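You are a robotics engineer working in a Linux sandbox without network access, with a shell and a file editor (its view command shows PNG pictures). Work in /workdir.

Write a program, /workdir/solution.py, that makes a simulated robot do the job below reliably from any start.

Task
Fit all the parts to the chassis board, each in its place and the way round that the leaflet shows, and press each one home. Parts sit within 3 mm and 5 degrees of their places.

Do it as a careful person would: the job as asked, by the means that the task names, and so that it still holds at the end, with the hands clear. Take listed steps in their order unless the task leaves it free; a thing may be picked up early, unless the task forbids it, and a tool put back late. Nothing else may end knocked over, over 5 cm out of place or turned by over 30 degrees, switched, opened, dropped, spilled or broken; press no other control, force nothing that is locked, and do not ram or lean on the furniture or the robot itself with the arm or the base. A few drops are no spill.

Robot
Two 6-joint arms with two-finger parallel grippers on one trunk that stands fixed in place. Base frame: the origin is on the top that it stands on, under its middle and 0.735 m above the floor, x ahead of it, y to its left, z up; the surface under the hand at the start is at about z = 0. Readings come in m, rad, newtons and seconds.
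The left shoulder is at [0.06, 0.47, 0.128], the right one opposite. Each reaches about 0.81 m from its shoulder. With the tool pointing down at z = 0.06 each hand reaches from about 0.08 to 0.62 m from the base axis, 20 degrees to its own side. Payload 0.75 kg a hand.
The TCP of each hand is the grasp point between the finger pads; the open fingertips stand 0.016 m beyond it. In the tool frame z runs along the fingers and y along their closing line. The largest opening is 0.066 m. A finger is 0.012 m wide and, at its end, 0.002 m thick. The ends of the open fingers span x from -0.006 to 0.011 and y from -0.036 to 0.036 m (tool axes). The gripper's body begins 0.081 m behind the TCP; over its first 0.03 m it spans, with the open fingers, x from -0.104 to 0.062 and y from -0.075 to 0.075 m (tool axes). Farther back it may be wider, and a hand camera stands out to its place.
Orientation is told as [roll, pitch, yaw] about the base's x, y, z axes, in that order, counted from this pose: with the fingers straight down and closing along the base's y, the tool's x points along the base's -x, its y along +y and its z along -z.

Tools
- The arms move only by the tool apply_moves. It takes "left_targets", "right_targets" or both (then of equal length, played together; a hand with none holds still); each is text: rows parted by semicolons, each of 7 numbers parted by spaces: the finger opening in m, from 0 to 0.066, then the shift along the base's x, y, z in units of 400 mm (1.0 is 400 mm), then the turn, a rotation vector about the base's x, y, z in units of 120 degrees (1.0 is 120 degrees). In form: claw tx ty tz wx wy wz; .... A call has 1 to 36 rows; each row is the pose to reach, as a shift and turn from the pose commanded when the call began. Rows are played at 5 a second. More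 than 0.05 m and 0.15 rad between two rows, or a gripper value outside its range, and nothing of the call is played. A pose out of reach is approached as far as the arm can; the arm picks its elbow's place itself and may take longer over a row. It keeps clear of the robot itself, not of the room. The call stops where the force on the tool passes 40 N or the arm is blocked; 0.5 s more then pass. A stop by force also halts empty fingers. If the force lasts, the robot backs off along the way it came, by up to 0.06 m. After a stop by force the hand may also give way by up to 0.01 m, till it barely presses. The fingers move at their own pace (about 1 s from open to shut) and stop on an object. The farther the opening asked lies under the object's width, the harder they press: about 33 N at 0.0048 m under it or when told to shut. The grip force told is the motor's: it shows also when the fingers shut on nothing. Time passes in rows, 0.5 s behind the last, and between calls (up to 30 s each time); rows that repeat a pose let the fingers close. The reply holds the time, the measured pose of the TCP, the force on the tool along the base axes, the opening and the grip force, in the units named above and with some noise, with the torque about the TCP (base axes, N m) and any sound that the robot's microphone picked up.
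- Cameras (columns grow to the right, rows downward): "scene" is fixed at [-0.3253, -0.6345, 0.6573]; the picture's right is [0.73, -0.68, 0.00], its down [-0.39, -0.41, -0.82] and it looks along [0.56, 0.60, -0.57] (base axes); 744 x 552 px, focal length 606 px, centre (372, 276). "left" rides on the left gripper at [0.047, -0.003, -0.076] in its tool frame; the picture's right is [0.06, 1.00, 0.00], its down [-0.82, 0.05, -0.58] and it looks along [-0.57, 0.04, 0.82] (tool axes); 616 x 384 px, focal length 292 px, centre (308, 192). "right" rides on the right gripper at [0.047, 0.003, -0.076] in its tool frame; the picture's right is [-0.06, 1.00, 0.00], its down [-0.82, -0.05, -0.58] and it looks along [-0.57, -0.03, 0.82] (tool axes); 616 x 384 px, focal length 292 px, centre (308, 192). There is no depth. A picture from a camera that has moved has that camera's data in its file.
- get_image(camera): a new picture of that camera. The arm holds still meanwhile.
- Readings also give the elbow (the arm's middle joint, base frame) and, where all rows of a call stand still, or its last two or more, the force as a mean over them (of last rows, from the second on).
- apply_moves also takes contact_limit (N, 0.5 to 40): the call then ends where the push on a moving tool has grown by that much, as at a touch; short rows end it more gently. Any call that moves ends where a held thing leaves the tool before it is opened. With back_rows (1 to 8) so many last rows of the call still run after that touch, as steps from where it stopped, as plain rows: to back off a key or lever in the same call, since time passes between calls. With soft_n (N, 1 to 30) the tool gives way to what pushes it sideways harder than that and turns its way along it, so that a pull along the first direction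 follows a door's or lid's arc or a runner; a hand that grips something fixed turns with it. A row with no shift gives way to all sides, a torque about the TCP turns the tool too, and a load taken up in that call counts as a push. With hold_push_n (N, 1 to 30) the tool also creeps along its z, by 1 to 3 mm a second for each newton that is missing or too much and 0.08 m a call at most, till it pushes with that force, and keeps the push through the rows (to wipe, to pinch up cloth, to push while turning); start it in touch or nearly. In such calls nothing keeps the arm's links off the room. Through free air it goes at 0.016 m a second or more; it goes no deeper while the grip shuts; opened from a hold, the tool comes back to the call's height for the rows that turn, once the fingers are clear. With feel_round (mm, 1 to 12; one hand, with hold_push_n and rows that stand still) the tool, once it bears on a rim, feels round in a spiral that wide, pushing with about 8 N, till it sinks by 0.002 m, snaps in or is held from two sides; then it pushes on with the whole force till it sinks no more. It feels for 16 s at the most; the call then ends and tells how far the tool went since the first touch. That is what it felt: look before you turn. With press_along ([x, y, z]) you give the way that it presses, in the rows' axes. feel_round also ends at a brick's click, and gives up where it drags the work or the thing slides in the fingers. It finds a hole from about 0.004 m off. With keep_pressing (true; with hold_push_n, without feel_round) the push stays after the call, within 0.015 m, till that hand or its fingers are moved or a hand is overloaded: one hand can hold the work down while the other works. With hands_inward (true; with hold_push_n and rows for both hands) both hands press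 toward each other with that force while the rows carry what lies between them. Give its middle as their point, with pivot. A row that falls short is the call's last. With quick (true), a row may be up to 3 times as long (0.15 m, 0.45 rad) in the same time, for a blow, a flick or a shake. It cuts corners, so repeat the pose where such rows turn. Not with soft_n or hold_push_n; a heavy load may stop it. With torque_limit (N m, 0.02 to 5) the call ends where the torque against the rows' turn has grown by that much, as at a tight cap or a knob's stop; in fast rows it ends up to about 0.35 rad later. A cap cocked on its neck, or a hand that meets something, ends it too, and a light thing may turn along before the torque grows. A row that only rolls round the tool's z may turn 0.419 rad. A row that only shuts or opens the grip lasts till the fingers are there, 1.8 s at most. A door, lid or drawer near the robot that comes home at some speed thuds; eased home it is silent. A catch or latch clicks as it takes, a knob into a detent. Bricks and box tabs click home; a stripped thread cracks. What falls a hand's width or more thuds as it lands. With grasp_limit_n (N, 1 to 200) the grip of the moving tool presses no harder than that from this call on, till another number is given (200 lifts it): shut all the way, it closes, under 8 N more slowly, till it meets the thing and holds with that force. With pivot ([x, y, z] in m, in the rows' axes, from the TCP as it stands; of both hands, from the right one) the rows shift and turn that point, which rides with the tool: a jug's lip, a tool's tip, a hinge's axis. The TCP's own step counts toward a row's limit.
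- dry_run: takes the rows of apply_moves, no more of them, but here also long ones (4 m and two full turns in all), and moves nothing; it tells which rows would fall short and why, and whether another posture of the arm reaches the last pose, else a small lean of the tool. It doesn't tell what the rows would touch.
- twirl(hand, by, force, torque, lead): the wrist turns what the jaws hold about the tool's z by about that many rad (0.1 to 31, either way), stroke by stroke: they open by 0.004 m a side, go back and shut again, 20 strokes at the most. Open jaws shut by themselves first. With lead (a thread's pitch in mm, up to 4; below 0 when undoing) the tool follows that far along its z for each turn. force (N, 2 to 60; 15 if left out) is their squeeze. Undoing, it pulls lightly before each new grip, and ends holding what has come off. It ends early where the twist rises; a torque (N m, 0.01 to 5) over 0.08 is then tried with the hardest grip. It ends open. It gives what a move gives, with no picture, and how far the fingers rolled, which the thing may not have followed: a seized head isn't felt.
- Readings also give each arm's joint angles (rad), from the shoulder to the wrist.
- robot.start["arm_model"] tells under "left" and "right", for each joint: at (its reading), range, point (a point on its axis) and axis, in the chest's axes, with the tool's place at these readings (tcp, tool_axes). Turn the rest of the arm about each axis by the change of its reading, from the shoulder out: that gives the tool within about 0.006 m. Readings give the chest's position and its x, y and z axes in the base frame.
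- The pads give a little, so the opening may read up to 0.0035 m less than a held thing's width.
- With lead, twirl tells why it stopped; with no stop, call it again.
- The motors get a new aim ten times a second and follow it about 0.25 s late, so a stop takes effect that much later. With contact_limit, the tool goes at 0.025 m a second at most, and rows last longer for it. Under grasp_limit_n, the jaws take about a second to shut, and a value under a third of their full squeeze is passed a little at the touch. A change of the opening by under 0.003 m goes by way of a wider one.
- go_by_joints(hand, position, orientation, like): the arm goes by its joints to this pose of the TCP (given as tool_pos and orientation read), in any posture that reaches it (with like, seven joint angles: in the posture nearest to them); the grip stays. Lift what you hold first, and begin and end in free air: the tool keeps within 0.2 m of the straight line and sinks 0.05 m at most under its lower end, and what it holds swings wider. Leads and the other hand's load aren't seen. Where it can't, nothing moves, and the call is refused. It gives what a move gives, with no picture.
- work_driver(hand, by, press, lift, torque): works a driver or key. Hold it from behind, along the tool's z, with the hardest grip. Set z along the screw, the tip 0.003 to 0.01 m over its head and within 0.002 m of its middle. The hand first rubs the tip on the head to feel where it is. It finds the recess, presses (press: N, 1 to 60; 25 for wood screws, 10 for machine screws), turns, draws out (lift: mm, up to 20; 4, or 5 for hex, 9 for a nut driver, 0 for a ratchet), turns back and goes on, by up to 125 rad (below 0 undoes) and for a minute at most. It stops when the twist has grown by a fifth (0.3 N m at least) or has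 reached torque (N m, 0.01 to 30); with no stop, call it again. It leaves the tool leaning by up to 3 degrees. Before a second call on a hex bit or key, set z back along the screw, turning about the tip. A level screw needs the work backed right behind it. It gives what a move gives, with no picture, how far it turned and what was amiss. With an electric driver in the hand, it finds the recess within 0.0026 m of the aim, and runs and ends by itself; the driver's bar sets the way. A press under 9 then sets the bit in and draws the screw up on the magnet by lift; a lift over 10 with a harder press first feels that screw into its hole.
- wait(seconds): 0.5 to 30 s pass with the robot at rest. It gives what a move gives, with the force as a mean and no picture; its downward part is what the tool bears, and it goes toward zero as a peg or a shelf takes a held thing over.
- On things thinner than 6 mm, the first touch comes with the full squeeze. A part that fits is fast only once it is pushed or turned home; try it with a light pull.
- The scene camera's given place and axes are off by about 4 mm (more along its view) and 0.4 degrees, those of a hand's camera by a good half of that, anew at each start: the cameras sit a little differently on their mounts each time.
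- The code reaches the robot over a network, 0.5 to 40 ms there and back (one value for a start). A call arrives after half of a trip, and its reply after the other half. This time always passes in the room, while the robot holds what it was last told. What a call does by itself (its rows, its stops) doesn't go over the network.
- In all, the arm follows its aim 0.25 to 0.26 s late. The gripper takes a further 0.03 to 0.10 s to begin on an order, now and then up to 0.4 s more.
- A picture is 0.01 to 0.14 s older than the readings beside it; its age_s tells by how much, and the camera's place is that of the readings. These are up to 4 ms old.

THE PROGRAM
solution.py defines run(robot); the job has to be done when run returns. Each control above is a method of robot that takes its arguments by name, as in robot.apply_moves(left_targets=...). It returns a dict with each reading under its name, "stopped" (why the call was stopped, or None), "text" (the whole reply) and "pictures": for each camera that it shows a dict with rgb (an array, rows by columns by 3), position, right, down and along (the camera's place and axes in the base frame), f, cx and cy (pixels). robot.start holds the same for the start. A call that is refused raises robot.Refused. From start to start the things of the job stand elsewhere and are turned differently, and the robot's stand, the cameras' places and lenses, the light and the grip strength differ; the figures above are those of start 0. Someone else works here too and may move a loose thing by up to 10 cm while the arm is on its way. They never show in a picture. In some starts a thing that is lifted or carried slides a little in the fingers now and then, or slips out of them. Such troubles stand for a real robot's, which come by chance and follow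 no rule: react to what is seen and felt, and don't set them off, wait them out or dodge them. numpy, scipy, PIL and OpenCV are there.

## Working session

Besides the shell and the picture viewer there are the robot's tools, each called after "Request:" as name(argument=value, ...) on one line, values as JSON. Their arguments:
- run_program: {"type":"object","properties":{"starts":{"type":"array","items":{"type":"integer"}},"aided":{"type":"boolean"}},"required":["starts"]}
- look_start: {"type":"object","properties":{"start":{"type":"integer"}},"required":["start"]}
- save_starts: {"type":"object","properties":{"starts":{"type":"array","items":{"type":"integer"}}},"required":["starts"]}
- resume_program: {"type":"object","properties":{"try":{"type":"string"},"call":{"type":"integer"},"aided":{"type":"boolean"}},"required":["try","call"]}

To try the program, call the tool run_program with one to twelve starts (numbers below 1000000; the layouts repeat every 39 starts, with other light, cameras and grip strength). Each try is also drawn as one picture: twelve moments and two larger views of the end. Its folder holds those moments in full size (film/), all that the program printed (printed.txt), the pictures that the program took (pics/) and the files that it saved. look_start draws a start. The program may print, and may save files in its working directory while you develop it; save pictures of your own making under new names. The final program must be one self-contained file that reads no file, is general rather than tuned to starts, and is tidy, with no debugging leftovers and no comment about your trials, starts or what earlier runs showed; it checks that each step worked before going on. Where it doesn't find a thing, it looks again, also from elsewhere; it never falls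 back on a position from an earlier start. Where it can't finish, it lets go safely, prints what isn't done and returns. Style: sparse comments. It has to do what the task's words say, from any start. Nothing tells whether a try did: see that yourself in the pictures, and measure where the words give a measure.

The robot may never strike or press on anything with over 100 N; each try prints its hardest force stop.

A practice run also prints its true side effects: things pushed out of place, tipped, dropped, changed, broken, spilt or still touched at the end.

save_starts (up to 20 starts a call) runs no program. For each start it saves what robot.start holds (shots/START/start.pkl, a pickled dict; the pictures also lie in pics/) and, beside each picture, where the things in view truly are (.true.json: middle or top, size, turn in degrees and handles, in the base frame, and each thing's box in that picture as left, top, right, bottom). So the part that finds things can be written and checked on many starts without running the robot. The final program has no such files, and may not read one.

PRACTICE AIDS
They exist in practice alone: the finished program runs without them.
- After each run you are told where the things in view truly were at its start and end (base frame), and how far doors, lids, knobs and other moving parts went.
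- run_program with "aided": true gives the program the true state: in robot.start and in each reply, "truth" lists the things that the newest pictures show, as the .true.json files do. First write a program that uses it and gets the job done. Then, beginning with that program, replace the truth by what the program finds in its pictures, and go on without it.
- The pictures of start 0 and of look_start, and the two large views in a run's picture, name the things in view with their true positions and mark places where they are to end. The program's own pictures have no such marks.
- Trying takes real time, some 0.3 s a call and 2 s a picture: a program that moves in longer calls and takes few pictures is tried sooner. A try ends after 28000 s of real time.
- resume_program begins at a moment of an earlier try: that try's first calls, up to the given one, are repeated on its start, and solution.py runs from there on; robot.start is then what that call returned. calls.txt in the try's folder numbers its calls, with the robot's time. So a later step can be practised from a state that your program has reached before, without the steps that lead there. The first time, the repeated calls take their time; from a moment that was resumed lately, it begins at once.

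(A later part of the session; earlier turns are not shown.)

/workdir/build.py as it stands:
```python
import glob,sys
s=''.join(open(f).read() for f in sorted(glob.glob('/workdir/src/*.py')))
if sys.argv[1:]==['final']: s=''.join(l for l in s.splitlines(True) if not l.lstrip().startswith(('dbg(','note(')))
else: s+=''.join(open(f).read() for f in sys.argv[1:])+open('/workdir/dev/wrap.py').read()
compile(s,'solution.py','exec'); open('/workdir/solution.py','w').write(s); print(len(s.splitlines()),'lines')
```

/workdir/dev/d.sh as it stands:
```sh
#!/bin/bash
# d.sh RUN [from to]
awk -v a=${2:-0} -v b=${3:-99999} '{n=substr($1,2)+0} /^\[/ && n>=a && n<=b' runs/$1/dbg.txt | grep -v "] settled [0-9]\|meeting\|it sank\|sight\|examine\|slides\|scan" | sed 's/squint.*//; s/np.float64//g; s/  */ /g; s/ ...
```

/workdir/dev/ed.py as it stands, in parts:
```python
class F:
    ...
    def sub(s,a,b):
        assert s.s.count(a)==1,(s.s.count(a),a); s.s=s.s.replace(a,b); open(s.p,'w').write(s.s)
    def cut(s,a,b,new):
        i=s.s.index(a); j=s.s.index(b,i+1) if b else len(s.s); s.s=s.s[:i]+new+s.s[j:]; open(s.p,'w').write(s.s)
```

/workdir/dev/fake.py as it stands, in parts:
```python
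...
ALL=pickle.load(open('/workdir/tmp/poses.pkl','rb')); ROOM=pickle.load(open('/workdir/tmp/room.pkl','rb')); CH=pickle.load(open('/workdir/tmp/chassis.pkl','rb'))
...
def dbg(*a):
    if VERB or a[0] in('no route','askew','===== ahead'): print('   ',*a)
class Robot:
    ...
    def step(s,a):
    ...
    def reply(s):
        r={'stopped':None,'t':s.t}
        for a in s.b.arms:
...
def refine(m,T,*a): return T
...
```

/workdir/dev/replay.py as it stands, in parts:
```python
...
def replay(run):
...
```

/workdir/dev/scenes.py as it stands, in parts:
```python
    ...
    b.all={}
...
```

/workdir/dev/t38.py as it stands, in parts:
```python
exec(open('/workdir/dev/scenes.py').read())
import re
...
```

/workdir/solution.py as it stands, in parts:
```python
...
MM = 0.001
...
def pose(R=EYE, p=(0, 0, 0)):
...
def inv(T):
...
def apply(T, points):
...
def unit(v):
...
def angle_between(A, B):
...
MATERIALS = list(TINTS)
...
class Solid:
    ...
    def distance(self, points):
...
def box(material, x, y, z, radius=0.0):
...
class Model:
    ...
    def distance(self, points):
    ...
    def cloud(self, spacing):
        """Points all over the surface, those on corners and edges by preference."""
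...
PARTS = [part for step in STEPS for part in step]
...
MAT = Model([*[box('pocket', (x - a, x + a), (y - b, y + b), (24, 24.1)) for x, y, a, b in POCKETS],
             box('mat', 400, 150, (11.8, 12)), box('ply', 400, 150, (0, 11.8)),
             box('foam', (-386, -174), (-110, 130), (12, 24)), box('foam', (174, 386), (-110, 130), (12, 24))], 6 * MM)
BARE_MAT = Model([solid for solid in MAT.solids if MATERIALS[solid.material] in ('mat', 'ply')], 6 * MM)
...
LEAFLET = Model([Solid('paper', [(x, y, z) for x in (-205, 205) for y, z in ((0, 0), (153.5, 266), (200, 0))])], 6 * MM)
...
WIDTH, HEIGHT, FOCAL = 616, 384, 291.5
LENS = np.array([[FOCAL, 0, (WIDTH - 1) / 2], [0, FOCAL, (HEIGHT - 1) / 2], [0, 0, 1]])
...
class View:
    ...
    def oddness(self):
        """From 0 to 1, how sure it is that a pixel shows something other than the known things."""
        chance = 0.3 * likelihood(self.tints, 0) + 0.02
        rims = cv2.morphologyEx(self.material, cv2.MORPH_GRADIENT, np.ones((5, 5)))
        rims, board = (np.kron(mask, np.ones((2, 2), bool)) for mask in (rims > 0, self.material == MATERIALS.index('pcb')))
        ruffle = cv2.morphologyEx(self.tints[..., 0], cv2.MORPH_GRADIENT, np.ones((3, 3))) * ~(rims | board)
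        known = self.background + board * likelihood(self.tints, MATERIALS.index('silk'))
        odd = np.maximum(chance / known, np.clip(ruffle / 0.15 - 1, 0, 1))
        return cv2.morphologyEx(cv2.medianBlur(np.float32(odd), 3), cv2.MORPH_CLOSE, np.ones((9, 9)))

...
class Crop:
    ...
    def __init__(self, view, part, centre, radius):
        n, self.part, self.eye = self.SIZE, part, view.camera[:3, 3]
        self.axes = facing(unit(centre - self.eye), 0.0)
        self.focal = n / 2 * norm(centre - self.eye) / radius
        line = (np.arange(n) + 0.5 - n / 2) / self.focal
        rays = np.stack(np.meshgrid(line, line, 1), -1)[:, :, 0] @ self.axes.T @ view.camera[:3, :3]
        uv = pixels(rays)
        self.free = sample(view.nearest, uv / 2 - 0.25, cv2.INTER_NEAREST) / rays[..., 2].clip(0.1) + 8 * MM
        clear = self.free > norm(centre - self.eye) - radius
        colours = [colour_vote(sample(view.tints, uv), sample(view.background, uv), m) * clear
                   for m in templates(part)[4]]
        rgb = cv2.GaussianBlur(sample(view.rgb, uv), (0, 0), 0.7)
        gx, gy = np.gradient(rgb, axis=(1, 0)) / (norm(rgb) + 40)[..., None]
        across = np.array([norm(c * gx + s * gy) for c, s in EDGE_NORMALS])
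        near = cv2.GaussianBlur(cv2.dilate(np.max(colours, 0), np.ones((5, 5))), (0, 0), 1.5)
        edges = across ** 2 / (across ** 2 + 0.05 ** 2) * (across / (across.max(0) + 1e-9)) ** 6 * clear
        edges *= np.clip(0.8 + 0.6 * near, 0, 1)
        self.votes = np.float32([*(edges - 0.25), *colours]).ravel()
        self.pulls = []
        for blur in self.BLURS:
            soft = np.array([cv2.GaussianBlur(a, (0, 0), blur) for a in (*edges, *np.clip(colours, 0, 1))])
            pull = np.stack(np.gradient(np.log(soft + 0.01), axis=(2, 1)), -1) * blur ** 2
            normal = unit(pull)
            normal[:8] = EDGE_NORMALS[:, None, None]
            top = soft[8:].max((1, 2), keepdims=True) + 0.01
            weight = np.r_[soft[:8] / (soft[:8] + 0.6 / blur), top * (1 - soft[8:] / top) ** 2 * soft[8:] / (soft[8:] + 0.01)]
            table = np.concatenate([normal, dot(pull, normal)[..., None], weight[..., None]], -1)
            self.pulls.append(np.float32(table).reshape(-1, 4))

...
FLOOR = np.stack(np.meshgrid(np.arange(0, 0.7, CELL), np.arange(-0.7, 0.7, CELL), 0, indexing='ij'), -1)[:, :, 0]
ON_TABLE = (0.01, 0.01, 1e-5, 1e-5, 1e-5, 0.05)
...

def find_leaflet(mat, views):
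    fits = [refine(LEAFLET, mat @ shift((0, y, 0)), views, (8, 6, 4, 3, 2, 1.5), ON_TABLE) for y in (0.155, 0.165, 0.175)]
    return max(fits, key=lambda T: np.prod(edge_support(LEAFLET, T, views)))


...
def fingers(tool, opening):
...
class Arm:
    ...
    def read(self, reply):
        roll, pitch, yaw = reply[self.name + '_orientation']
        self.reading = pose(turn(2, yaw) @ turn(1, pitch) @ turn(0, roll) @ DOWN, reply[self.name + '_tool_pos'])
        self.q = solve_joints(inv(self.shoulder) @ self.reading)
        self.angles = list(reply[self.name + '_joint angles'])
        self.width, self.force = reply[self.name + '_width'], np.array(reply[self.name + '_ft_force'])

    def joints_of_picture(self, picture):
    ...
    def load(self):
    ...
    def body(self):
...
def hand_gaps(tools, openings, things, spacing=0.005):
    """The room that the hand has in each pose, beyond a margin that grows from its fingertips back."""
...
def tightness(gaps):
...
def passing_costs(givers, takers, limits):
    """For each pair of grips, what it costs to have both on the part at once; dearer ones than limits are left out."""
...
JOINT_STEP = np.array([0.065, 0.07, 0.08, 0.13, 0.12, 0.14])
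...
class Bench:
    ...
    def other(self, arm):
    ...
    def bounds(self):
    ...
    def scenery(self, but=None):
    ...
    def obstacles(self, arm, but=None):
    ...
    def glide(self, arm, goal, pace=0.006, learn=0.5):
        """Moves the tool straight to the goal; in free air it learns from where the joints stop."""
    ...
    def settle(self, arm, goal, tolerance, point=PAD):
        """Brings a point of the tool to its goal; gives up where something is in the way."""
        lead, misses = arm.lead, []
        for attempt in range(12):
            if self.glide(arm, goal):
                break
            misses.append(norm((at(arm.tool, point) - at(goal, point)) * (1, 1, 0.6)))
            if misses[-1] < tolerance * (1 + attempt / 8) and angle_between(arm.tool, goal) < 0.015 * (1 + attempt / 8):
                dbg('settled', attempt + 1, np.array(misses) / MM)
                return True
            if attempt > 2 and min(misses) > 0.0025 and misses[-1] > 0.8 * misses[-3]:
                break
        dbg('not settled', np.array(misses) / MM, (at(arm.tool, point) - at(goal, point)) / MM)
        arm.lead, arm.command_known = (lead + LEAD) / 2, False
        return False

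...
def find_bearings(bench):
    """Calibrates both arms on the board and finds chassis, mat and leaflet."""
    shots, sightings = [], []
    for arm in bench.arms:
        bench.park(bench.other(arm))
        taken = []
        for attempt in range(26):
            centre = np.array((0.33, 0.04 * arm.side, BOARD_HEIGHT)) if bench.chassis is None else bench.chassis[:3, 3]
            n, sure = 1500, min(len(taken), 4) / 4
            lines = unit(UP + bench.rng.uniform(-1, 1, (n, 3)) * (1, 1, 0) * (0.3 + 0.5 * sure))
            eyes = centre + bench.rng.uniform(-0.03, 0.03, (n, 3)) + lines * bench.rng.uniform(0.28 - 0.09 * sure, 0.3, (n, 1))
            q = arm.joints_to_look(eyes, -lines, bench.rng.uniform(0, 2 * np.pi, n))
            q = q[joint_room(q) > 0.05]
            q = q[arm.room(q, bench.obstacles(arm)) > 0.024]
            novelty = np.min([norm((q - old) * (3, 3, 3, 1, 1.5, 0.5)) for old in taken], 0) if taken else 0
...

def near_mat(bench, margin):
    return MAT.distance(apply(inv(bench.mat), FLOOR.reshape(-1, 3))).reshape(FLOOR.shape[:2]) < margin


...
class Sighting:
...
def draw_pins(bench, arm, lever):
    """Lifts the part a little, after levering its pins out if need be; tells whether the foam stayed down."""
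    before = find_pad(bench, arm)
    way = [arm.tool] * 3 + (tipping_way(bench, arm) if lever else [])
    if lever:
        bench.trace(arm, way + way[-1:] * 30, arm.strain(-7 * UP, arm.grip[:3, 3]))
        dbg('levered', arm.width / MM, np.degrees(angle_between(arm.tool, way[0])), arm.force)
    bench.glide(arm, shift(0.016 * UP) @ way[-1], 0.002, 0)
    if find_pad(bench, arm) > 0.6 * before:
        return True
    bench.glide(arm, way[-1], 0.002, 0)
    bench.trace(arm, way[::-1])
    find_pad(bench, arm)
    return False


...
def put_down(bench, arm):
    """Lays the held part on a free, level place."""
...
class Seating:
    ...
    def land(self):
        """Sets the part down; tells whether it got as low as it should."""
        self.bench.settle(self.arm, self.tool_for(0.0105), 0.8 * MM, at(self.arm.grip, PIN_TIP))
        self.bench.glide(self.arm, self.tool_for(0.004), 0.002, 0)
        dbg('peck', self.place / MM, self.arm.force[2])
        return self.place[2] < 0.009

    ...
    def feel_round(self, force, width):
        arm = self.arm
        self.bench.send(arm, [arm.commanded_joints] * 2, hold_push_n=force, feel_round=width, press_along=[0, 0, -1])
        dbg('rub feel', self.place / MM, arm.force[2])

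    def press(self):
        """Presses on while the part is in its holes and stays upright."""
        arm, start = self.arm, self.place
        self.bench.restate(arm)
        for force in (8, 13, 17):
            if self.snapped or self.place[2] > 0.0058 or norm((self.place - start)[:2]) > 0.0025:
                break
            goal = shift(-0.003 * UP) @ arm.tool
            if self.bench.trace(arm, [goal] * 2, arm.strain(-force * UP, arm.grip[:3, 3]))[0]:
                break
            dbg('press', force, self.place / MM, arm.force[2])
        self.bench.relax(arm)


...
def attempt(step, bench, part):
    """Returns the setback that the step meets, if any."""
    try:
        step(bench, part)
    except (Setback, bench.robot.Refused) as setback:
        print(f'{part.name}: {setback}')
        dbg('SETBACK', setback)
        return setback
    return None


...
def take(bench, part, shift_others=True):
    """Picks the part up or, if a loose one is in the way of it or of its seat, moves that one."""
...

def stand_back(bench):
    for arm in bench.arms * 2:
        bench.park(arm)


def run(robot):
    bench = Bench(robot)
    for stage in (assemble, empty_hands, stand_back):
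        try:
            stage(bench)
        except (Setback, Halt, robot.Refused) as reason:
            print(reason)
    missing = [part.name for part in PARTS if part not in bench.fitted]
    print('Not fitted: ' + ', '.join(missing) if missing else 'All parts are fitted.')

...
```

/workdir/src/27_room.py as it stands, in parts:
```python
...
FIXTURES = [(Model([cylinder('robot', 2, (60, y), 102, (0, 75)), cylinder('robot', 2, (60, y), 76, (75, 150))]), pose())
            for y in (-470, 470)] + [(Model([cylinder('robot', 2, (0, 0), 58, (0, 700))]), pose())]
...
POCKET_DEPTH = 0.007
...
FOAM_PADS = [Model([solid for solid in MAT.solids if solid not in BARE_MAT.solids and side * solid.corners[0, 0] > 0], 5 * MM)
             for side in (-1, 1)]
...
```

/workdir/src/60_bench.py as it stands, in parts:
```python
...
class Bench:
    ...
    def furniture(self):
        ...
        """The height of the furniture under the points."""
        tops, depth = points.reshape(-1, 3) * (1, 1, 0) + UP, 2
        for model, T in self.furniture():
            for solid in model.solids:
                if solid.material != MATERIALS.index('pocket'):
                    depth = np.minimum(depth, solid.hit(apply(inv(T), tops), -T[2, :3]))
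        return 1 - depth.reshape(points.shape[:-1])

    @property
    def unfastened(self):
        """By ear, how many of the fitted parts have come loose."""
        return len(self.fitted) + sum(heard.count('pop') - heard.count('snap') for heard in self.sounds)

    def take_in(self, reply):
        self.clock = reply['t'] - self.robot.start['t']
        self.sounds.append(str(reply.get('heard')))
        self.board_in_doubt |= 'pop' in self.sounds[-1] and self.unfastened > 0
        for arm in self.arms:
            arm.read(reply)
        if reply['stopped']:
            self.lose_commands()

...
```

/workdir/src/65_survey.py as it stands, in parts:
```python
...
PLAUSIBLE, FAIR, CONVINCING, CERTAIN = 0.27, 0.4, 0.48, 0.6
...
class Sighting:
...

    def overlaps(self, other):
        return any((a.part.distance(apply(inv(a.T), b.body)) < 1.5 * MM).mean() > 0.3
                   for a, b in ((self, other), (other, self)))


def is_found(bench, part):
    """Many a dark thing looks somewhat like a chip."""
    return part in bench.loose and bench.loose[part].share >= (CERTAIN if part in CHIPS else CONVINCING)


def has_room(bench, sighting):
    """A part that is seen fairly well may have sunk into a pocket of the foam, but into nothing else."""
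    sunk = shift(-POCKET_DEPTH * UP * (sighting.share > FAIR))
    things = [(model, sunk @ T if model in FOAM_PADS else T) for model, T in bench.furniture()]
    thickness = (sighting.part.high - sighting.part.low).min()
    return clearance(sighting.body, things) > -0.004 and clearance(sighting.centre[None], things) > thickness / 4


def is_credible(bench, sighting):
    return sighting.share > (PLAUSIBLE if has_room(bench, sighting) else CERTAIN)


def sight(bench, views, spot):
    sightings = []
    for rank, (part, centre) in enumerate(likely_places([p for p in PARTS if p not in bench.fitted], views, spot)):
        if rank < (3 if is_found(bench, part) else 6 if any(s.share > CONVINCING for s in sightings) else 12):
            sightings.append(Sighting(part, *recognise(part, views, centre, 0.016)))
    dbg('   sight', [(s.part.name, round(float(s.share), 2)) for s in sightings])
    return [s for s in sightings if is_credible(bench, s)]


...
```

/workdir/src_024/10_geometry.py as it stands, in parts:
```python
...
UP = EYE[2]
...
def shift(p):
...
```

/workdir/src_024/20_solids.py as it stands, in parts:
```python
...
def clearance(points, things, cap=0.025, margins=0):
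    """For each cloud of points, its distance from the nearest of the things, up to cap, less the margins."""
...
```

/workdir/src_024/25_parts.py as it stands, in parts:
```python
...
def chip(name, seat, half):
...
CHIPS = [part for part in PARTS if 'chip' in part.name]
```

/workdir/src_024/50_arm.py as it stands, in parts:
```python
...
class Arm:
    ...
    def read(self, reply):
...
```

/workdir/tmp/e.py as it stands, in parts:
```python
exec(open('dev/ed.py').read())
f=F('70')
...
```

```bash
cd /workdir && python3 - <<'E'
exec(open('dev/ed.py').read())
f=F('65')
f.sub('''    def overlaps(self, other):''','''    @property
    def sure(self):
        """Many a dark thing looks somewhat like a chip."""
        return self.share >= (CERTAIN if self.part in CHIPS else CONVINCING)

    def overlaps(self, other):''')
f.cut('def is_found(bench, part):','def sight(bench','''def is_found(bench, part):
    return part in bench.loose and bench.loose[part].sure


def has_room(bench, sighting):
    """A part that is seen fairly well may have sunk into a pocket of the foam, but into nothing else."""
    sunk = shift(-POCKET_DEPTH * UP * (sighting.share > FAIR))
    things = [(model, sunk @ T if model in FOAM_PADS else T) for model, T in bench.furniture()]
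    thickness, centre = (sighting.part.high - sighting.part.low).min(), sighting.centre[None]
    return (clearance(sighting.body, things) > -0.004 and clearance(centre, things) > thickness / 4
            and clearance(centre, FIXTURES) > 0.014)


def is_credible(bench, sighting):
    return sighting.sure or (sighting.share > PLAUSIBLE and has_room(bench, sighting))


''')
E
sed -n 105,160p src/65_survey.py; cat dev/ed.py; bash dev/d.sh 026_start85 | cut -c1-170 | grep -v -e scan -e settled | head -70
```

```text
        ranking.append((density.max() * part.radius, part, points.reshape(-1, 3)[density.argmax()]))
    return [row[1:] for row in sorted(ranking, key=lambda row: -row[0])]


class Sighting:
    def __init__(self, part, T, share, lead):
        self.part, self.T, self.share, self.lead = part, T, share, lead
        size = part.high - part.low
        self.score, self.centre = (share - 0.2) * np.sqrt(size @ np.roll(size, 1)), at(T, part.centre)
        self.body = apply(T, part.cloud(0.004)[part.cloud(0.004)[:, 2] >= 0])

    @property
    def sure(self):
        """Many a dark thing looks somewhat like a chip."""
        return self.share >= (CERTAIN if self.part in CHIPS else CONVINCING)

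    def overlaps(self, other):
        return any((a.part.distance(apply(inv(a.T), b.body)) < 1.5 * MM).mean() > 0.3
                   for a, b in ((self, other), (other, self)))


def is_found(bench, part):
    return part in bench.loose and bench.loose[part].sure


def has_room(bench, sighting):
    """A part that is seen fairly well may have sunk into a pocket of the foam, but into nothing else."""
    sunk = shift(-POCKET_DEPTH * UP * (sighting.share > FAIR))
    things = [(model, sunk @ T if model in FOAM_PADS else T) for model, T in bench.furniture()]
    thickness, centre = (sighting.part.high - sighting.part.low).min(), sighting.centre[None]
    return (clearance(sighting.body, things) > -0.004 and clearance(centre, things) > thickness / 4
            and clearance(centre, FIXTURES) > 0.014)


def is_credible(bench, sighting):
    return sighting.sure or (sighting.share > PLAUSIBLE and has_room(bench, sighting))


def sight(bench, views, spot):
    sightings = []
    for rank, (part, centre) in enumerate(likely_places([p for p in PARTS if p not in bench.fitted], views, spot)):
        if rank < (3 if is_found(bench, part) else 6 if any(s.share > CONVINCING for s in sightings) else 12):
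            sightings.append(Sighting(part, *recognise(part, views, centre, 0.016)))
    dbg('   sight', [(s.part.name, round(float(s.share), 2)) for s in sightings])
    return [s for s in sightings if is_credible(bench, s)]


def believe(bench, sightings):
    """Takes the best sightings that agree with each other for the truth."""
    bench.loose = {}
    for sighting in sorted(sightings, key=lambda s: -s.score):
        if sighting.part not in bench.loose and not any(map(sighting.overlaps, bench.loose.values())):
            bench.loose[sighting.part] = sighting


def look_into_pocket(bench, part):
class F:
    def __init__(s,n):
        import glob; s.p=glob.glob(f'/workdir/src/{n}*.py')[0]; s.s=open(s.p).read()
    def sub(s,a,b):
        assert s.s.count(a)==1,(s.s.count(a),a); s.s=s.s.replace(a,b); open(s.p,'w').write(s.s)
    def cut(s,a,b,new):
        i=s.s.index(a); j=s.s.index(b,i+1) if b else len(s.s); s.s=s.s[:i]+new+s.s[j:]; open(s.p,'w').write(s.s)
[0] case 85
[0] ===== ahead fuse carrier
[9] LOCATED fuse carrier [486.79 5.74 24.03] moved [0.23 -0.43 -0.27] up [-0.01 -0. 1. ] share 0.75 lead 3.39
[9] pick left 5.97 pad [2.19 0. 7.55] spare 14.0
[12] pre [-0.31 -0.25 -0.27] 0.48 share 0.72 12.55
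[14] width 9.9 for 11.0
[20] ===== mains choke
[85] LOCATED mains choke [298.62 -235.29 29.74] moved [0.15 -0.14 0.14] up [-0.57 0.02 0.82] share 0.5 lead 4.79
[85] pick right 3.54 pad [-0. -0.73 13.88] spare 14.0
[88] pre [-0.08 -0.06 0.27] 0.92 share 0.63 13.58
[92] width 22.7 for 24.0
[104] inspect right [1. -1.17 0.53] [86.85 0.26 -157.08] share 0.56 lead 5.02 
[104] held cost 0.54 seat [2.73] pad [0.97 0.47 13.91] up [0.47 0. -0.88] pass None
[108] hover slid 1.23 seat [0.13 -0.08 -0.35 -0.4 -0.39 0.58] 0.98 3062.58
[115] peck [-0.71 -0.37 8.25] 4.6
[117] rub feel [-2.32 -0.45 3. ] -2.1
[119] ===== fuse carrier
[129] LOCATED fuse carrier [331.3 207.84 35.86] moved [-1.67 0.36 0.3 ] up [-0.02 -0.01 1. ] share 0.58 lead 8.71
[129] pick left 3.55 pad [0. 1. 7.] spare 14.0
[132] pre [-0. -0.15 -0.71] 0.61 share 0.63 13.43
[135] width 25.7 for 27.0
[146] inspect left [0.74 -0.15 -0.93] [0.22 0.06 0.62] share 0.63 lead 9.25 
[146] held cost 0.53 seat [2.94 4.41 4.04 4.11] pad [-0.02 1.78 6.28] up [-0. 0. -1.] pass None
[151] hover slid 0.77 seat [0.42 0.14 -0.32 1.05 0.85 1.24] 0.94 4045.8
[153] peck [1.15 -0.02 5.7 ] 4.7
[155] rub feel [0.48 -0.27 0.76] 0.1
```

```bash
cd /workdir && python3 build.py final && awk 'length>120{print FNR": "length}' solution.py | tr '\n' ' '; echo; python3 - <<'E'
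import ast,re,collections
s=open('/workdir/solution.py').read(); t=ast.parse(s)
names=collections.Counter(re.findall(r'[A-Za-z_]\w*',s))
for n in ast.walk(t):
    if isinstance(n,(ast.FunctionDef,ast.ClassDef)) and names[n.name]<2: print('unused def',n.name)
    if isinstance(n,ast.Attribute) and isinstance(n.ctx,ast.Store) and not any(isinstance(m,ast.Attribute) and m.attr==n.attr and isinstance(m.ctx,ast.Load) for m in ast.walk(t)): print('attr',n.attr,n.lineno)
for n in t.body:
    if isinstance(n,ast.Assign):
        for m in ast.walk(n.targets[0]):
            if isinstance(m,ast.Name) and names[m.id]<2: print('unused const',m.id)
for f in ast.walk(t):
    if isinstance(f,ast.FunctionDef):
        st={m.id for m in ast.walk(f) if isinstance(m,ast.Name) and isinstance(m.ctx,ast.Store)}|{a.arg for a in f.args.args}
        ld={m.id for m in ast.walk(f) if isinstance(m,ast.Name) and isinstance(m.ctx,ast.Load)}
        if st-ld-{'_','self'}: print(f.name,st-ld-{'_','self'})
E
grep -n '#' solution.py | grep -v -- '-----'; grep -n 'dbg\|note(\|sys\.\|open(\|truth' solution.py
```

```text
2361 lines
416: 121 429: 128 457: 126 490: 126 509: 121 563: 124 596: 121 713: 126 886: 122 1185: 123 1284: 128 1337: 127 1382: 121 1387: 129 1513: 121 1619: 127 1666: 129 1993: 125 2014: 121 2081: 122 2285: 123 
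unused def run
unused def __getitem__
unused def __len__
attr force 952
find_bearings {'attempt'}
161:# Mean tint (log brightness, red against blue, green), then the spread of brightness, saturation and hue.
1796:    """Takes the best sightings that agree with each other for the truth."""
```

```bash
cd /workdir && grep -n '.\{121,\}' src/*.py | grep -v 'dbg(\|note('
```

```text
src/25_parts.py:69:         box('black', 13.5, 5.5, (0, 8), 0.8), box('red', 9, 3, (8, 16), 1.2), box('cream', 11, 3, (-6, 0), 0.4)], True),
src/27_room.py:5:    cuts = ((16, -3.5, 7, 0, 2), (-2, -8.5, 12, 0, 10), (-30, -18, 18, 3.5, 22), (-48, -24, 27, 5.5, 26), (-70, -20, 20, 6, 28))
src/27_room.py:33:FOAM_PADS = [Model([solid for solid in MAT.solids if solid not in BARE_MAT.solids and side * solid.corners[0, 0] > 0], 5 * MM)
src/30_views.py:8:HALF_RAYS = np.stack(np.meshgrid(np.arange(0.5, WIDTH, 2), np.arange(0.5, HEIGHT, 2), 1), -1)[:, :, 0] @ np.linalg.inv(LENS).T
src/30_views.py:27:    return cv2.remap(image, grid, None, method, borderMode=cv2.BORDER_REPLICATE).reshape(uv.shape[:-1] + image.shape[2:])
src/30_views.py:81:        rims, board = (np.kron(mask, np.ones((2, 2), bool)) for mask in (rims > 0, self.material == MATERIALS.index('pcb')))
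src/30_views.py:114:        profile = sum(sample(self.rgb, line + k * tangent[:, None], cv2.INTER_CUBIC) for k in (-1.5, -0.5, 0.5, 1.5)) / 4
src/35_search.py:70:            weight = np.r_[soft[:8] / (soft[:8] + 0.6 / blur), top * (1 - soft[8:] / top) ** 2 * soft[8:] / (soft[8:] + 0.01)]
src/40_furniture.py:68:    fits = [refine(LEAFLET, mat @ shift((0, y, 0)), views, (8, 6, 4, 3, 2, 1.5), ON_TABLE) for y in (0.155, 0.165, 0.175)]
src/55_grips.py:98:    centres = [(*solid.corners.mean(0)[:2], part.centre[2]) for solid in part.solids if MATERIALS[solid.material] == 'pin']
src/55_grips.py:197:                ahead = ahead + passing_costs(self.grips[last], self.grips[takers], (slack - ahead).T).T + self.final[arm][last]
src/60_bench.py:10:    box('unknown', (690, 900), 900, (0, 900)), *[box('unknown', (180, 900), y, (0, 900)) for y in ((550, 900), (-900, -550))])]
src/60_bench.py:55:        parts = [(s.part, s.T) for s in self.loose.values()] + [(part, self.chassis @ part.seat) for part in self.fitted]
src/60_bench.py:60:        return self.scenery(but) + self.keep_out + self.bounds() + other.body() + (other.load() if other.part is not but else [])
src/60_bench.py:189:                if ((abs(np.diff(leg, axis=0)) <= JOINT_STEP).all() and angle_between(tools[1:], tools[:-1]).max() < 0.14
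src/60_bench.py:296:            eyes = centre + bench.rng.uniform(-0.03, 0.03, (n, 3)) + lines * bench.rng.uniform(0.28 - 0.09 * sure, 0.3, (n, 1))
src/65_survey.py:21:        self.interest *= LEAFLET.distance(apply(inv(bench.leaflet), FLOOR.reshape(-1, 3) + 0.012 * UP)).reshape(height.shape) > 0
src/70_steps.py:123:    spot, axis, line = np.array([(0.25, -0.03, 0.16), unit((0, -0.75, -0.65)), unit((-0.3, -0.85, 0.44))]) * (1, arm.side, 1)
src/70_steps.py:144:        gaps = [part.distance(apply(inv(grip) @ T, model.cloud(0.002))).min() for model, T in fingers(pose(), arm.width)]
src/70_steps.py:214:    costs = costs[order] + tightness(hand_gaps(tools[order], np.full(300, arm.width + 0.008), bench.obstacles(arm), 0.01))
src/80_job.py:90:    return any(norm(at(T, part.centre) - at(seat, part.centre)) < 0.002 and angle_between(T, seat) < 0.2 for seat in seats)
```

```bash
cd /workdir && python3 - <<'E'
exec(open('dev/ed.py').read())
F('25').sub("box('red', 9, 3, (8, 16), 1.2), box('cream', 11, 3, (-6, 0), 0.4)], True),","box('red', 9, 3, (8, 16), 1.2),\n         box('cream', 11, 3, (-6, 0), 0.4)], True),")
f=F('27')
f.sub("(-30, -18, 18, 3.5, 22), (-48,","(-30, -18, 18, 3.5, 22),\n            (-48,")
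f.sub("Model([solid for solid in MAT.solids if solid not in BARE_MAT.solids and side * solid.corners[0, 0] > 0], 5 * MM)","Model([s for s in MAT.solids if s not in BARE_MAT.solids and side * s.corners[0, 0] > 0], 5 * MM)")
f=F('30')
f.sub("HALF_RAYS = np.stack(np.meshgrid(np.arange(0.5, WIDTH, 2), np.arange(0.5, HEIGHT, 2), 1), -1)[:, :, 0] @ np.linalg.inv(LENS).T",
"HALF_GRID = np.stack(np.meshgrid(np.arange(0.5, WIDTH, 2), np.arange(0.5, HEIGHT, 2), 1), -1)[:, :, 0]\nHALF_RAYS = HALF_GRID @ np.linalg.inv(LENS).T")
f.sub("    return cv2.remap(image, grid, None, method, borderMode=cv2.BORDER_REPLICATE).reshape(uv.shape[:-1] + image.shape[2:])",
"    values = cv2.remap(image, grid, None, method, borderMode=cv2.BORDER_REPLICATE)\n    return values.reshape(uv.shape[:-1] + image.shape[2:])")
f.sub("""        rims = cv2.morphologyEx(self.material, cv2.MORPH_GRADIENT, np.ones((5, 5)))
        rims, board = (np.kron(mask, np.ones((2, 2), bool)) for mask in (rims > 0, self.material == MATERIALS.index('pcb')))
""","""        double = np.ones((2, 2), bool)
        rims = np.kron(cv2.morphologyEx(self.material, cv2.MORPH_GRADIENT, np.ones((5, 5))) > 0, double)
        board = np.kron(self.material == MATERIALS.index('pcb'), double)
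""")
f.sub("for k in (-1.5, -0.5, 0.5, 1.5)) / 4","for k in np.arange(-1.5, 2)) / 4")
F('35').sub("""            top = soft[8:].max((1, 2), keepdims=True) + 0.01
            weight = np.r_[soft[:8] / (soft[:8] + 0.6 / blur), top * (1 - soft[8:] / top) ** 2 * soft[8:] / (soft[8:] + 0.01)]
""","""            lines, areas = soft[:8], soft[8:]
            top = areas.max((1, 2), keepdims=True) + 0.01
            weight = np.r_[lines / (lines + 0.6 / blur), top * (1 - areas / top) ** 2 * areas / (areas + 0.01)]
""")
F('40').sub("    fits = [refine(LEAFLET, mat @ shift((0, y, 0)), views, (8, 6, 4, 3, 2, 1.5), ON_TABLE) for y in (0.155, 0.165, 0.175)]",
"    guesses = [mat @ shift((0, y, 0)) for y in (0.155, 0.165, 0.175)]\n    fits = [refine(LEAFLET, T, views, (8, 6, 4, 3, 2, 1.5), ON_TABLE) for T in guesses]")
f=F('50')
f.sub("        self.angles = list(reply[self.name + '_joint angles'])\n        self.width, self.force = reply[self.name + '_width'], np.array(reply[self.name + '_ft_force'])\n",
"        self.angles, self.width = list(reply[self.name + '_joint angles']), reply[self.name + '_width']\n")
f=F('55')
f.sub("[(*solid.corners.mean(0)[:2], part.centre[2]) for solid in part.solids if MATERIALS[solid.material] == 'pin']","[(*s.corners.mean(0)[:2], part.centre[2]) for s in part.solids if MATERIALS[s.material] == 'pin']")
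f.sub("""                ahead = ahead + passing_costs(self.grips[last], self.grips[takers], (slack - ahead).T).T + self.final[arm][last]
                ahead = ahead.min(1, initial=np.inf)
""","""                back = passing_costs(self.grips[last], self.grips[takers], (slack - ahead).T).T
                ahead = (ahead + back + self.final[arm][last]).min(1, initial=np.inf)
""")
f=F('60')
f.sub("    box('unknown', (690, 900), 900, (0, 900)), *[box(","    box('unknown', (690, 900), 900, (0, 900)),\n    *[box(")
f.sub("        parts = [(s.part, s.T) for s in self.loose.values()] + [(part,","        parts = [(s.part, s.T) for s in self.loose.values()]\n        parts += [(part,")
f.sub("        return self.scenery(but) + self.keep_out + self.bounds() + other.body() + (other.load() if other.part is not but else [])",
"        load = other.load() if other.part is not but else []\n        return self.scenery(but) + self.keep_out + self.bounds() + other.body() + load")
f.sub("""<= JOINT_STEP).all() and angle_between(tools[1:], tools[:-1]).max() < 0.14
""","""<= JOINT_STEP).all()
                        and angle_between(tools[1:], tools[:-1]).max() < 0.14
""")
f.sub("            eyes = centre + bench.rng.uniform(-0.03, 0.03, (n, 3)) + lines * bench","            eyes = centre + bench.rng.uniform(-0.03, 0.03, (n, 3))\n            eyes += lines * bench")
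f.sub("for attempt in range(26):","for _ in range(26):")
f.sub("""        for attempt in range(12):
            if self.glide(arm, goal):""","""        for tries in range(12):
            if self.glide(arm, goal):""")
f.sub("if misses[-1] < tolerance * (1 + attempt / 8) and angle_between(arm.tool, goal) < 0.015 * (1 + attempt / 8):","if misses[-1] < tolerance * (1 + tries / 8) and angle_between(arm.tool, goal) < 0.015 * (1 + tries / 8):")
f.sub("dbg('settled', attempt + 1,","dbg('settled', tries + 1,")
f.sub("if attempt > 2 and min","if tries > 2 and min")
F('65').sub("        self.interest *= LEAFLET.distance(apply(inv(bench.leaflet), FLOOR.reshape(-1, 3) + 0.012 * UP)).reshape(height.shape) > 0",
"        from_leaflet = LEAFLET.distance(apply(inv(bench.leaflet), FLOOR.reshape(-1, 3) + 0.012 * UP))\n        self.interest *= from_leaflet.reshape(height.shape) > 0")
f=F('70')
f.sub("    spot, axis, line = np.array([(0.25, -0.03, 0.16), unit((0, -0.75, -0.65)), unit((-0.3, -0.85, 0.44))]) * (1, arm.side, 1)",
"    mirror = np.array((1, arm.side, 1))\n    spot, axis, line = mirror * [(0.25, -0.03, 0.16), unit((0, -0.75, -0.65)), unit((-0.3, -0.85, 0.44))]")
f.sub("model.cloud(0.002))).min() for model, T in fingers(pose(), arm.width)]","model.cloud(0.002))).min()\n                for model, T in fingers(pose(), arm.width)]")
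f.sub("""    costs = costs[order] + tightness(hand_gaps(tools[order], np.full(300, arm.width + 0.008), bench.obstacles(arm), 0.01))
    tool = tools[order[costs.argmin()]]
""","""    gaps = hand_gaps(tools[order], np.full(300, arm.width + 0.008), bench.obstacles(arm), 0.01)
    tool = tools[order[np.argmin(costs[order] + tightness(gaps))]]
""")
f.sub(", np.degrees(angle_between(arm.tool, way[0])), arm.force)",", np.degrees(angle_between(arm.tool, way[0])))")
f=F('75')
f.sub("self.place / MM, self.arm.force[2])","self.place / MM)")
f.sub("dbg('rub feel', self.place / MM, arm.force[2])","dbg('rub feel', self.place / MM)")
f.sub("force, self.place / MM, arm.force[2])","force, self.place / MM)")
f=F('80')
f.sub("< 0.002 and angle_between(T, seat) < 0.2 for seat in seats)","< 0.002 and angle_between(T, seat) < 0.2\n               for seat in seats)")
f.sub('''    """Returns the setback that the step meets, if any."""
    try:
        step(bench, part)
    except (Setback, bench.robot.Refused) as setback:''','''    """Returns the setback that the step meets, if any; a computation without a solution counts as one."""
    try:
        step(bench, part)
    except (Setback, ValueError, bench.robot.Refused) as setback:''')
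f.sub('''def stand_back(bench):
''','''def let_go(bench):
    for arm in bench.arms * 3:
        if arm.part:
            attempt(lambda *_: put_down(bench, arm), bench, arm.part)


def stand_back(bench):
''')
f.sub("(assemble, empty_hands, stand_back)","(assemble, let_go, stand_back)")
f.sub("except (Setback, Halt, robot.Refused) as reason","except (Setback, Halt, ValueError, robot.Refused) as reason")
E
grep -n '\.force\b' src/*.py dev/wrap.py dev/fake.py; python3 build.py final; awk 'length>120{print FNR": "length}' solution.py; cat dev/fake.py | head -60
```

```text
2382 lines
# kinematic dry run of the state machine with vision stubbed: fake.py START [names]
exec(open('/workdir/dev/replay.py').read())
ALL=pickle.load(open('/workdir/tmp/poses.pkl','rb')); ROOM=pickle.load(open('/workdir/tmp/room.pkl','rb')); CH=pickle.load(open('/workdir/tmp/chassis.pkl','rb'))
VERB=os.environ.get('V')
def dbg(*a):
    if VERB or a[0] in('no route','askew','===== ahead'): print('   ',*a)
class Robot:
    Refused=KeyError
    def __init__(s,n):
        s.start=pickle.load(open(f'/workdir/shots/{n}/start.pkl','rb')); s.b=Bench(s); s.t=0; s.pics=0
        s.cmd={a.name:a.reading for a in s.b.arms}; s.w={a.name:.066 for a in s.b.arms}; s.q={a.name:a.q for a in s.b.arms}; s.hold=0; s.n=0
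    def step(s,a):
        c=solve_joints(inv(a.shoulder)@s.cmd[a.name]); c=c+SOFTNESS*gravity_torque(c); s.q[a.name]=np.clip(s.q[a.name],c-FRICTION,c+FRICTION)
    def reply(s):
        r={'stopped':None,'t':s.t}
        for a in s.b.arms:
            T=a.shoulder@chain(s.q[a.name])[2]; n=a.name
            r.update({n+'_tool_pos':T[:3,3],n+'_orientation':Rotation.from_matrix(T[:3,:3]@DOWN).as_euler('xyz'),n+'_joint angles':[0]*7,n+'_width':s.w[n],n+'_ft_force':[0,0,0]})
            if a.part and norm((T@a.grip-s.b.chassis@a.part.seat)[:2,3])<.01 and (T@a.grip-s.b.chassis@a.part.seat)[2,3]<-.002: r['heard']='snap'
        return r
    def apply_moves(s,**kw):
        for a in s.b.arms:
            if a.name+'_targets' in kw:
                C=s.cmd[a.name]; qs=[]
                for row in kw[a.name+'_targets'].split(';'):
                    v=np.array(row.split(),float); N=pose(rotation(v[4:]*np.radians(120))@C[:3,:3],C[:3,3]+v[1:4]*.4)
                    assert norm((N-s.cmd[a.name])[:3,3])<=.05 and angle_between(N,s.cmd[a.name])<=.15
                    s.cmd[a.name]=N; s.step(a); s.t+=.2; qs.append(s.q[a.name])
                    if v[0]>0: s.w[a.name]=v[0]
                    elif not a.part: s.w[a.name]=s.hold
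                if joint_room(np.array(qs)).min()<-.04: print('    joint limit',np.array(qs)[joint_room(np.array(qs)).argmin()])
        s.t+=.5; return {**s.reply(),**({'heard':'snap'} if 'feel_round' in kw else {})}
    def wait(s,seconds): return s.reply()
    def go_by_joints(s,hand,position,orientation,like):
        s.cmd[hand]=pose(Rotation.from_euler('xyz',orientation).as_matrix()@DOWN,position); return s.reply()
    def get_image(s,camera):
        a=s.b.arms[camera=='right']; C=a.shoulder@chain(s.q[camera])[2]@a.mount_reading; s.pics+=1
        return {'pictures':{camera:dict(rgb=np.zeros((384,616,3),np.uint8),right=C[:3,0],down=C[:3,1],along=C[:3,2],position=C[:3,3])}}
def draw(*a): pass
def refine(m,T,*a): return T
def fit_edges(m,T,v,*a): return T,None,np.zeros((len(v),3))
def evidence(*a): return np.array([5.,8.])
def edge_support(*a): return .9,3000
def recognise(part,v,c,d,hints,fav=0): return hints[0],.7,2
def locate(b,part): S=close_ups(b,b.loose[part].centre,part.radius); dbg('far',[norm(x.camera[:3,3]-b.loose[part].centre).round(3) for x in S]); assert len(S)==3
_grasp=grasp
def grasp(b,arm,part,T,grip,width,*spare): b.robot.hold=width-.0008; b.robot.n+=1; _grasp(b,arm,part,T,grip,width,*spare)
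if __name__=='__main__':
    s=int(sys.argv[1]); r=Robot(s); b=r.b; b.chassis=CH[s]; b.mat=ROOM[s]; b.leaflet=b.mat@shift([0,.163,0]); b.keep_out=[]
    b.loose={p:Sighting(p,ALL[s][p.name],.6,1) for p in PARTS if p.name in ALL[s]}; out=[]
    if not sys.argv[2:]: t=time.time(); clear_ahead(b); print('ahead',time.time()-t,r.t)
    for p in [p for p in PARTS if p in b.loose]:
        if sys.argv[2:] and not any(a in p.name for a in sys.argv[2:]): continue
        t,t0,r.n=time.time(),r.t,0; fit(b,p); out.append('%s%s g%d %.0fs/%.0f'%(p.name[:9],'' if p in b.fitted else ' FAIL',r.n,r.t-t0,time.time()-t))
    check_board(b); stand_back(b); print(s,len(b.fitted),'; '.join(out),'| sim',round(r.t),'pics',r.pics)
```

```bash
cd /workdir && cat > dev/t40.py <<'E'
exec(open('/workdir/dev/scenes.py').read())
b,shots,notes,qs=replay('026_start85')
old={}; new={}
exec(''.join(open(f).read() for f in sorted(glob.glob('src_024/*.py'))),old); exec(open('solution.py').read(),new)
for ns in (old,new): ns['dbg']=ns['note']=lambda *a,**k:0
S=[shots[n] for n in sorted(shots)[:3]]
for ns in (old,new):
    th=[(ns['CHASSIS'],b.chassis),(ns['BARE_MAT'],b.mat),(ns['LEAFLET'],b.leaflet),(ns['TABLE'],b.mat)]+[(p,b.mat) for p in ns['FOAM_PADS']]
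    V=[ns['View'](s.rgb,s.camera,th) for s in S]; p=[p for p in ns['PARTS'] if 'fuse' in p.name][0]
    T,sh,ld=ns['recognise'](p,V,np.array([.487,.006,.024]),.014); print(T[:3,3],sh,ld,V[0].oddness.sum(),ns['find_leaflet'](b.mat,V)[:3,3])
    B=ns['Bench'](b.robot); B.chassis,B.mat,B.leaflet=b.chassis,b.mat,b.leaflet
    print(ns['Chart'](B,ns['near_mat'](B,.12)).interest.sum(),[(s.part.name,round(s.share,3)) for s in ns['sight'](B,V,np.array([.487,.006,.017]))])
E
python3 dev/t40.py & (python3 dev/fake.py 4 2>&1 | tail -12); wait
cat > dev/t41.py <<'E'
__name__='x'
exec(open('/workdir/dev/fake.py').read())
s=21; r=Robot(s); b=r.b; b.chassis=CH[s]; b.mat=ROOM[s]; b.leaflet=b.mat@shift([0,.163,0]); b.keep_out=[]
b.loose={p:Sighting(p,ALL[s][p.name],.6,1) for p in PARTS if p.name in ALL[s]}
take(b,PARTS[4]); print([a.part for a in b.arms]); let_go(b); stand_back(b); print([a.part for a in b.arms], b.loose[PARTS[4]].centre)
E
python3 dev/t41.py
```

```text
Traceback (most recent call last):
  File "/workdir/dev/fake.py", line 49, in <module>
    s=int(sys.argv[1]); r=Robot(s); b=r.b; b.chassis=CH[s]; b.mat=ROOM[s]; b.leaflet=b.mat@shift([0,.163,0]); b.keep_out=[]
                                                     ~~^^^
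KeyError: 4
[0.487 0.006 0.019] 0.749475871121787 5.001074036965984 92977.984 [ 0.543 -0.021  0.   ]
31643.0 [('fuse carrier', np.float64(0.75))]
[0.487 0.006 0.019] 0.749475871121787 5.001074036965984 92977.984 [ 0.543 -0.021  0.   ]
31643.0 [('fuse carrier', np.float64(0.75))]
[<x.Part object at 0x7fd0084502b0>, None]
[None, None] [0.266 0.403 0.019]
```

```bash
cd /workdir && (python3 dev/fake.py 14 2>&1 | tail -12); cp -r src src_027; cp solution.py solution_027.py; tail -50 solution.py
```

```text
ahead 38.05867886543274 0
14 18 green car g1 67s/1; red card g1 72s/2; blue card g1 65s/2; yellow ca g1 68s/2; flyback t g1 66s/3; silver he g2 109s/3; yellow tr g2 117s/4; gold heat g2 92s/3; tuner g1 77s/2; blue capa g1 78s/2; brown cap g2 98s/4; delay lin g2 93s/3; long chip g1 54s/1; mains cho g2 99s/2; fuse carr g2 87s/3; relay g1 60s/3; thermisto g2 106s/5; short chi g3 133s/5 | sim 1559 pics 248
    holder = next((arm for arm in bench.arms if arm.part), None)
    if holder:
        carry_on(bench, holder)
    else:
        take(bench, part)


def fit(bench, part):
    for _ in range(16):
        if isinstance(attempt(advance, bench, part), Impasse) or (part in bench.fitted and not bench.board_in_doubt):
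            return


def assemble(bench):
    find_bearings(bench)
    search(bench, near_mat(bench, 0.12), PARTS)
    clear_ahead(bench)
    tries = dict.fromkeys(PARTS, 0)
    queue = [(part, k) for step in STEPS for k in (0, 1) for part in step] + [(part, 2) for part in PARTS]
    for _ in range(2):
        while part := next((p for p, k in queue if p not in bench.fitted and tries[p] == k), None):
            if tries[part] == 1:
                attempt(look_elsewhere, bench, part)
            tries[part] += 1
            fit(bench, part)
        check_board(bench)
        if len(bench.fitted) == len(PARTS):
            return


def let_go(bench):
    for arm in bench.arms * 3:
        if arm.part:
            attempt(lambda *_: put_down(bench, arm), bench, arm.part)


def stand_back(bench):
    for arm in bench.arms * 2:
        bench.park(arm)


def run(robot):
    bench = Bench(robot)
    for stage in (assemble, let_go, stand_back):
        try:
            stage(bench)
        except (Setback, Halt, ValueError, robot.Refused) as reason:
            print(reason)
    missing = [part.name for part in PARTS if part not in bench.fitted]
    print('Not fitted: ' + ', '.join(missing) if missing else 'All parts are fitted.')
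```

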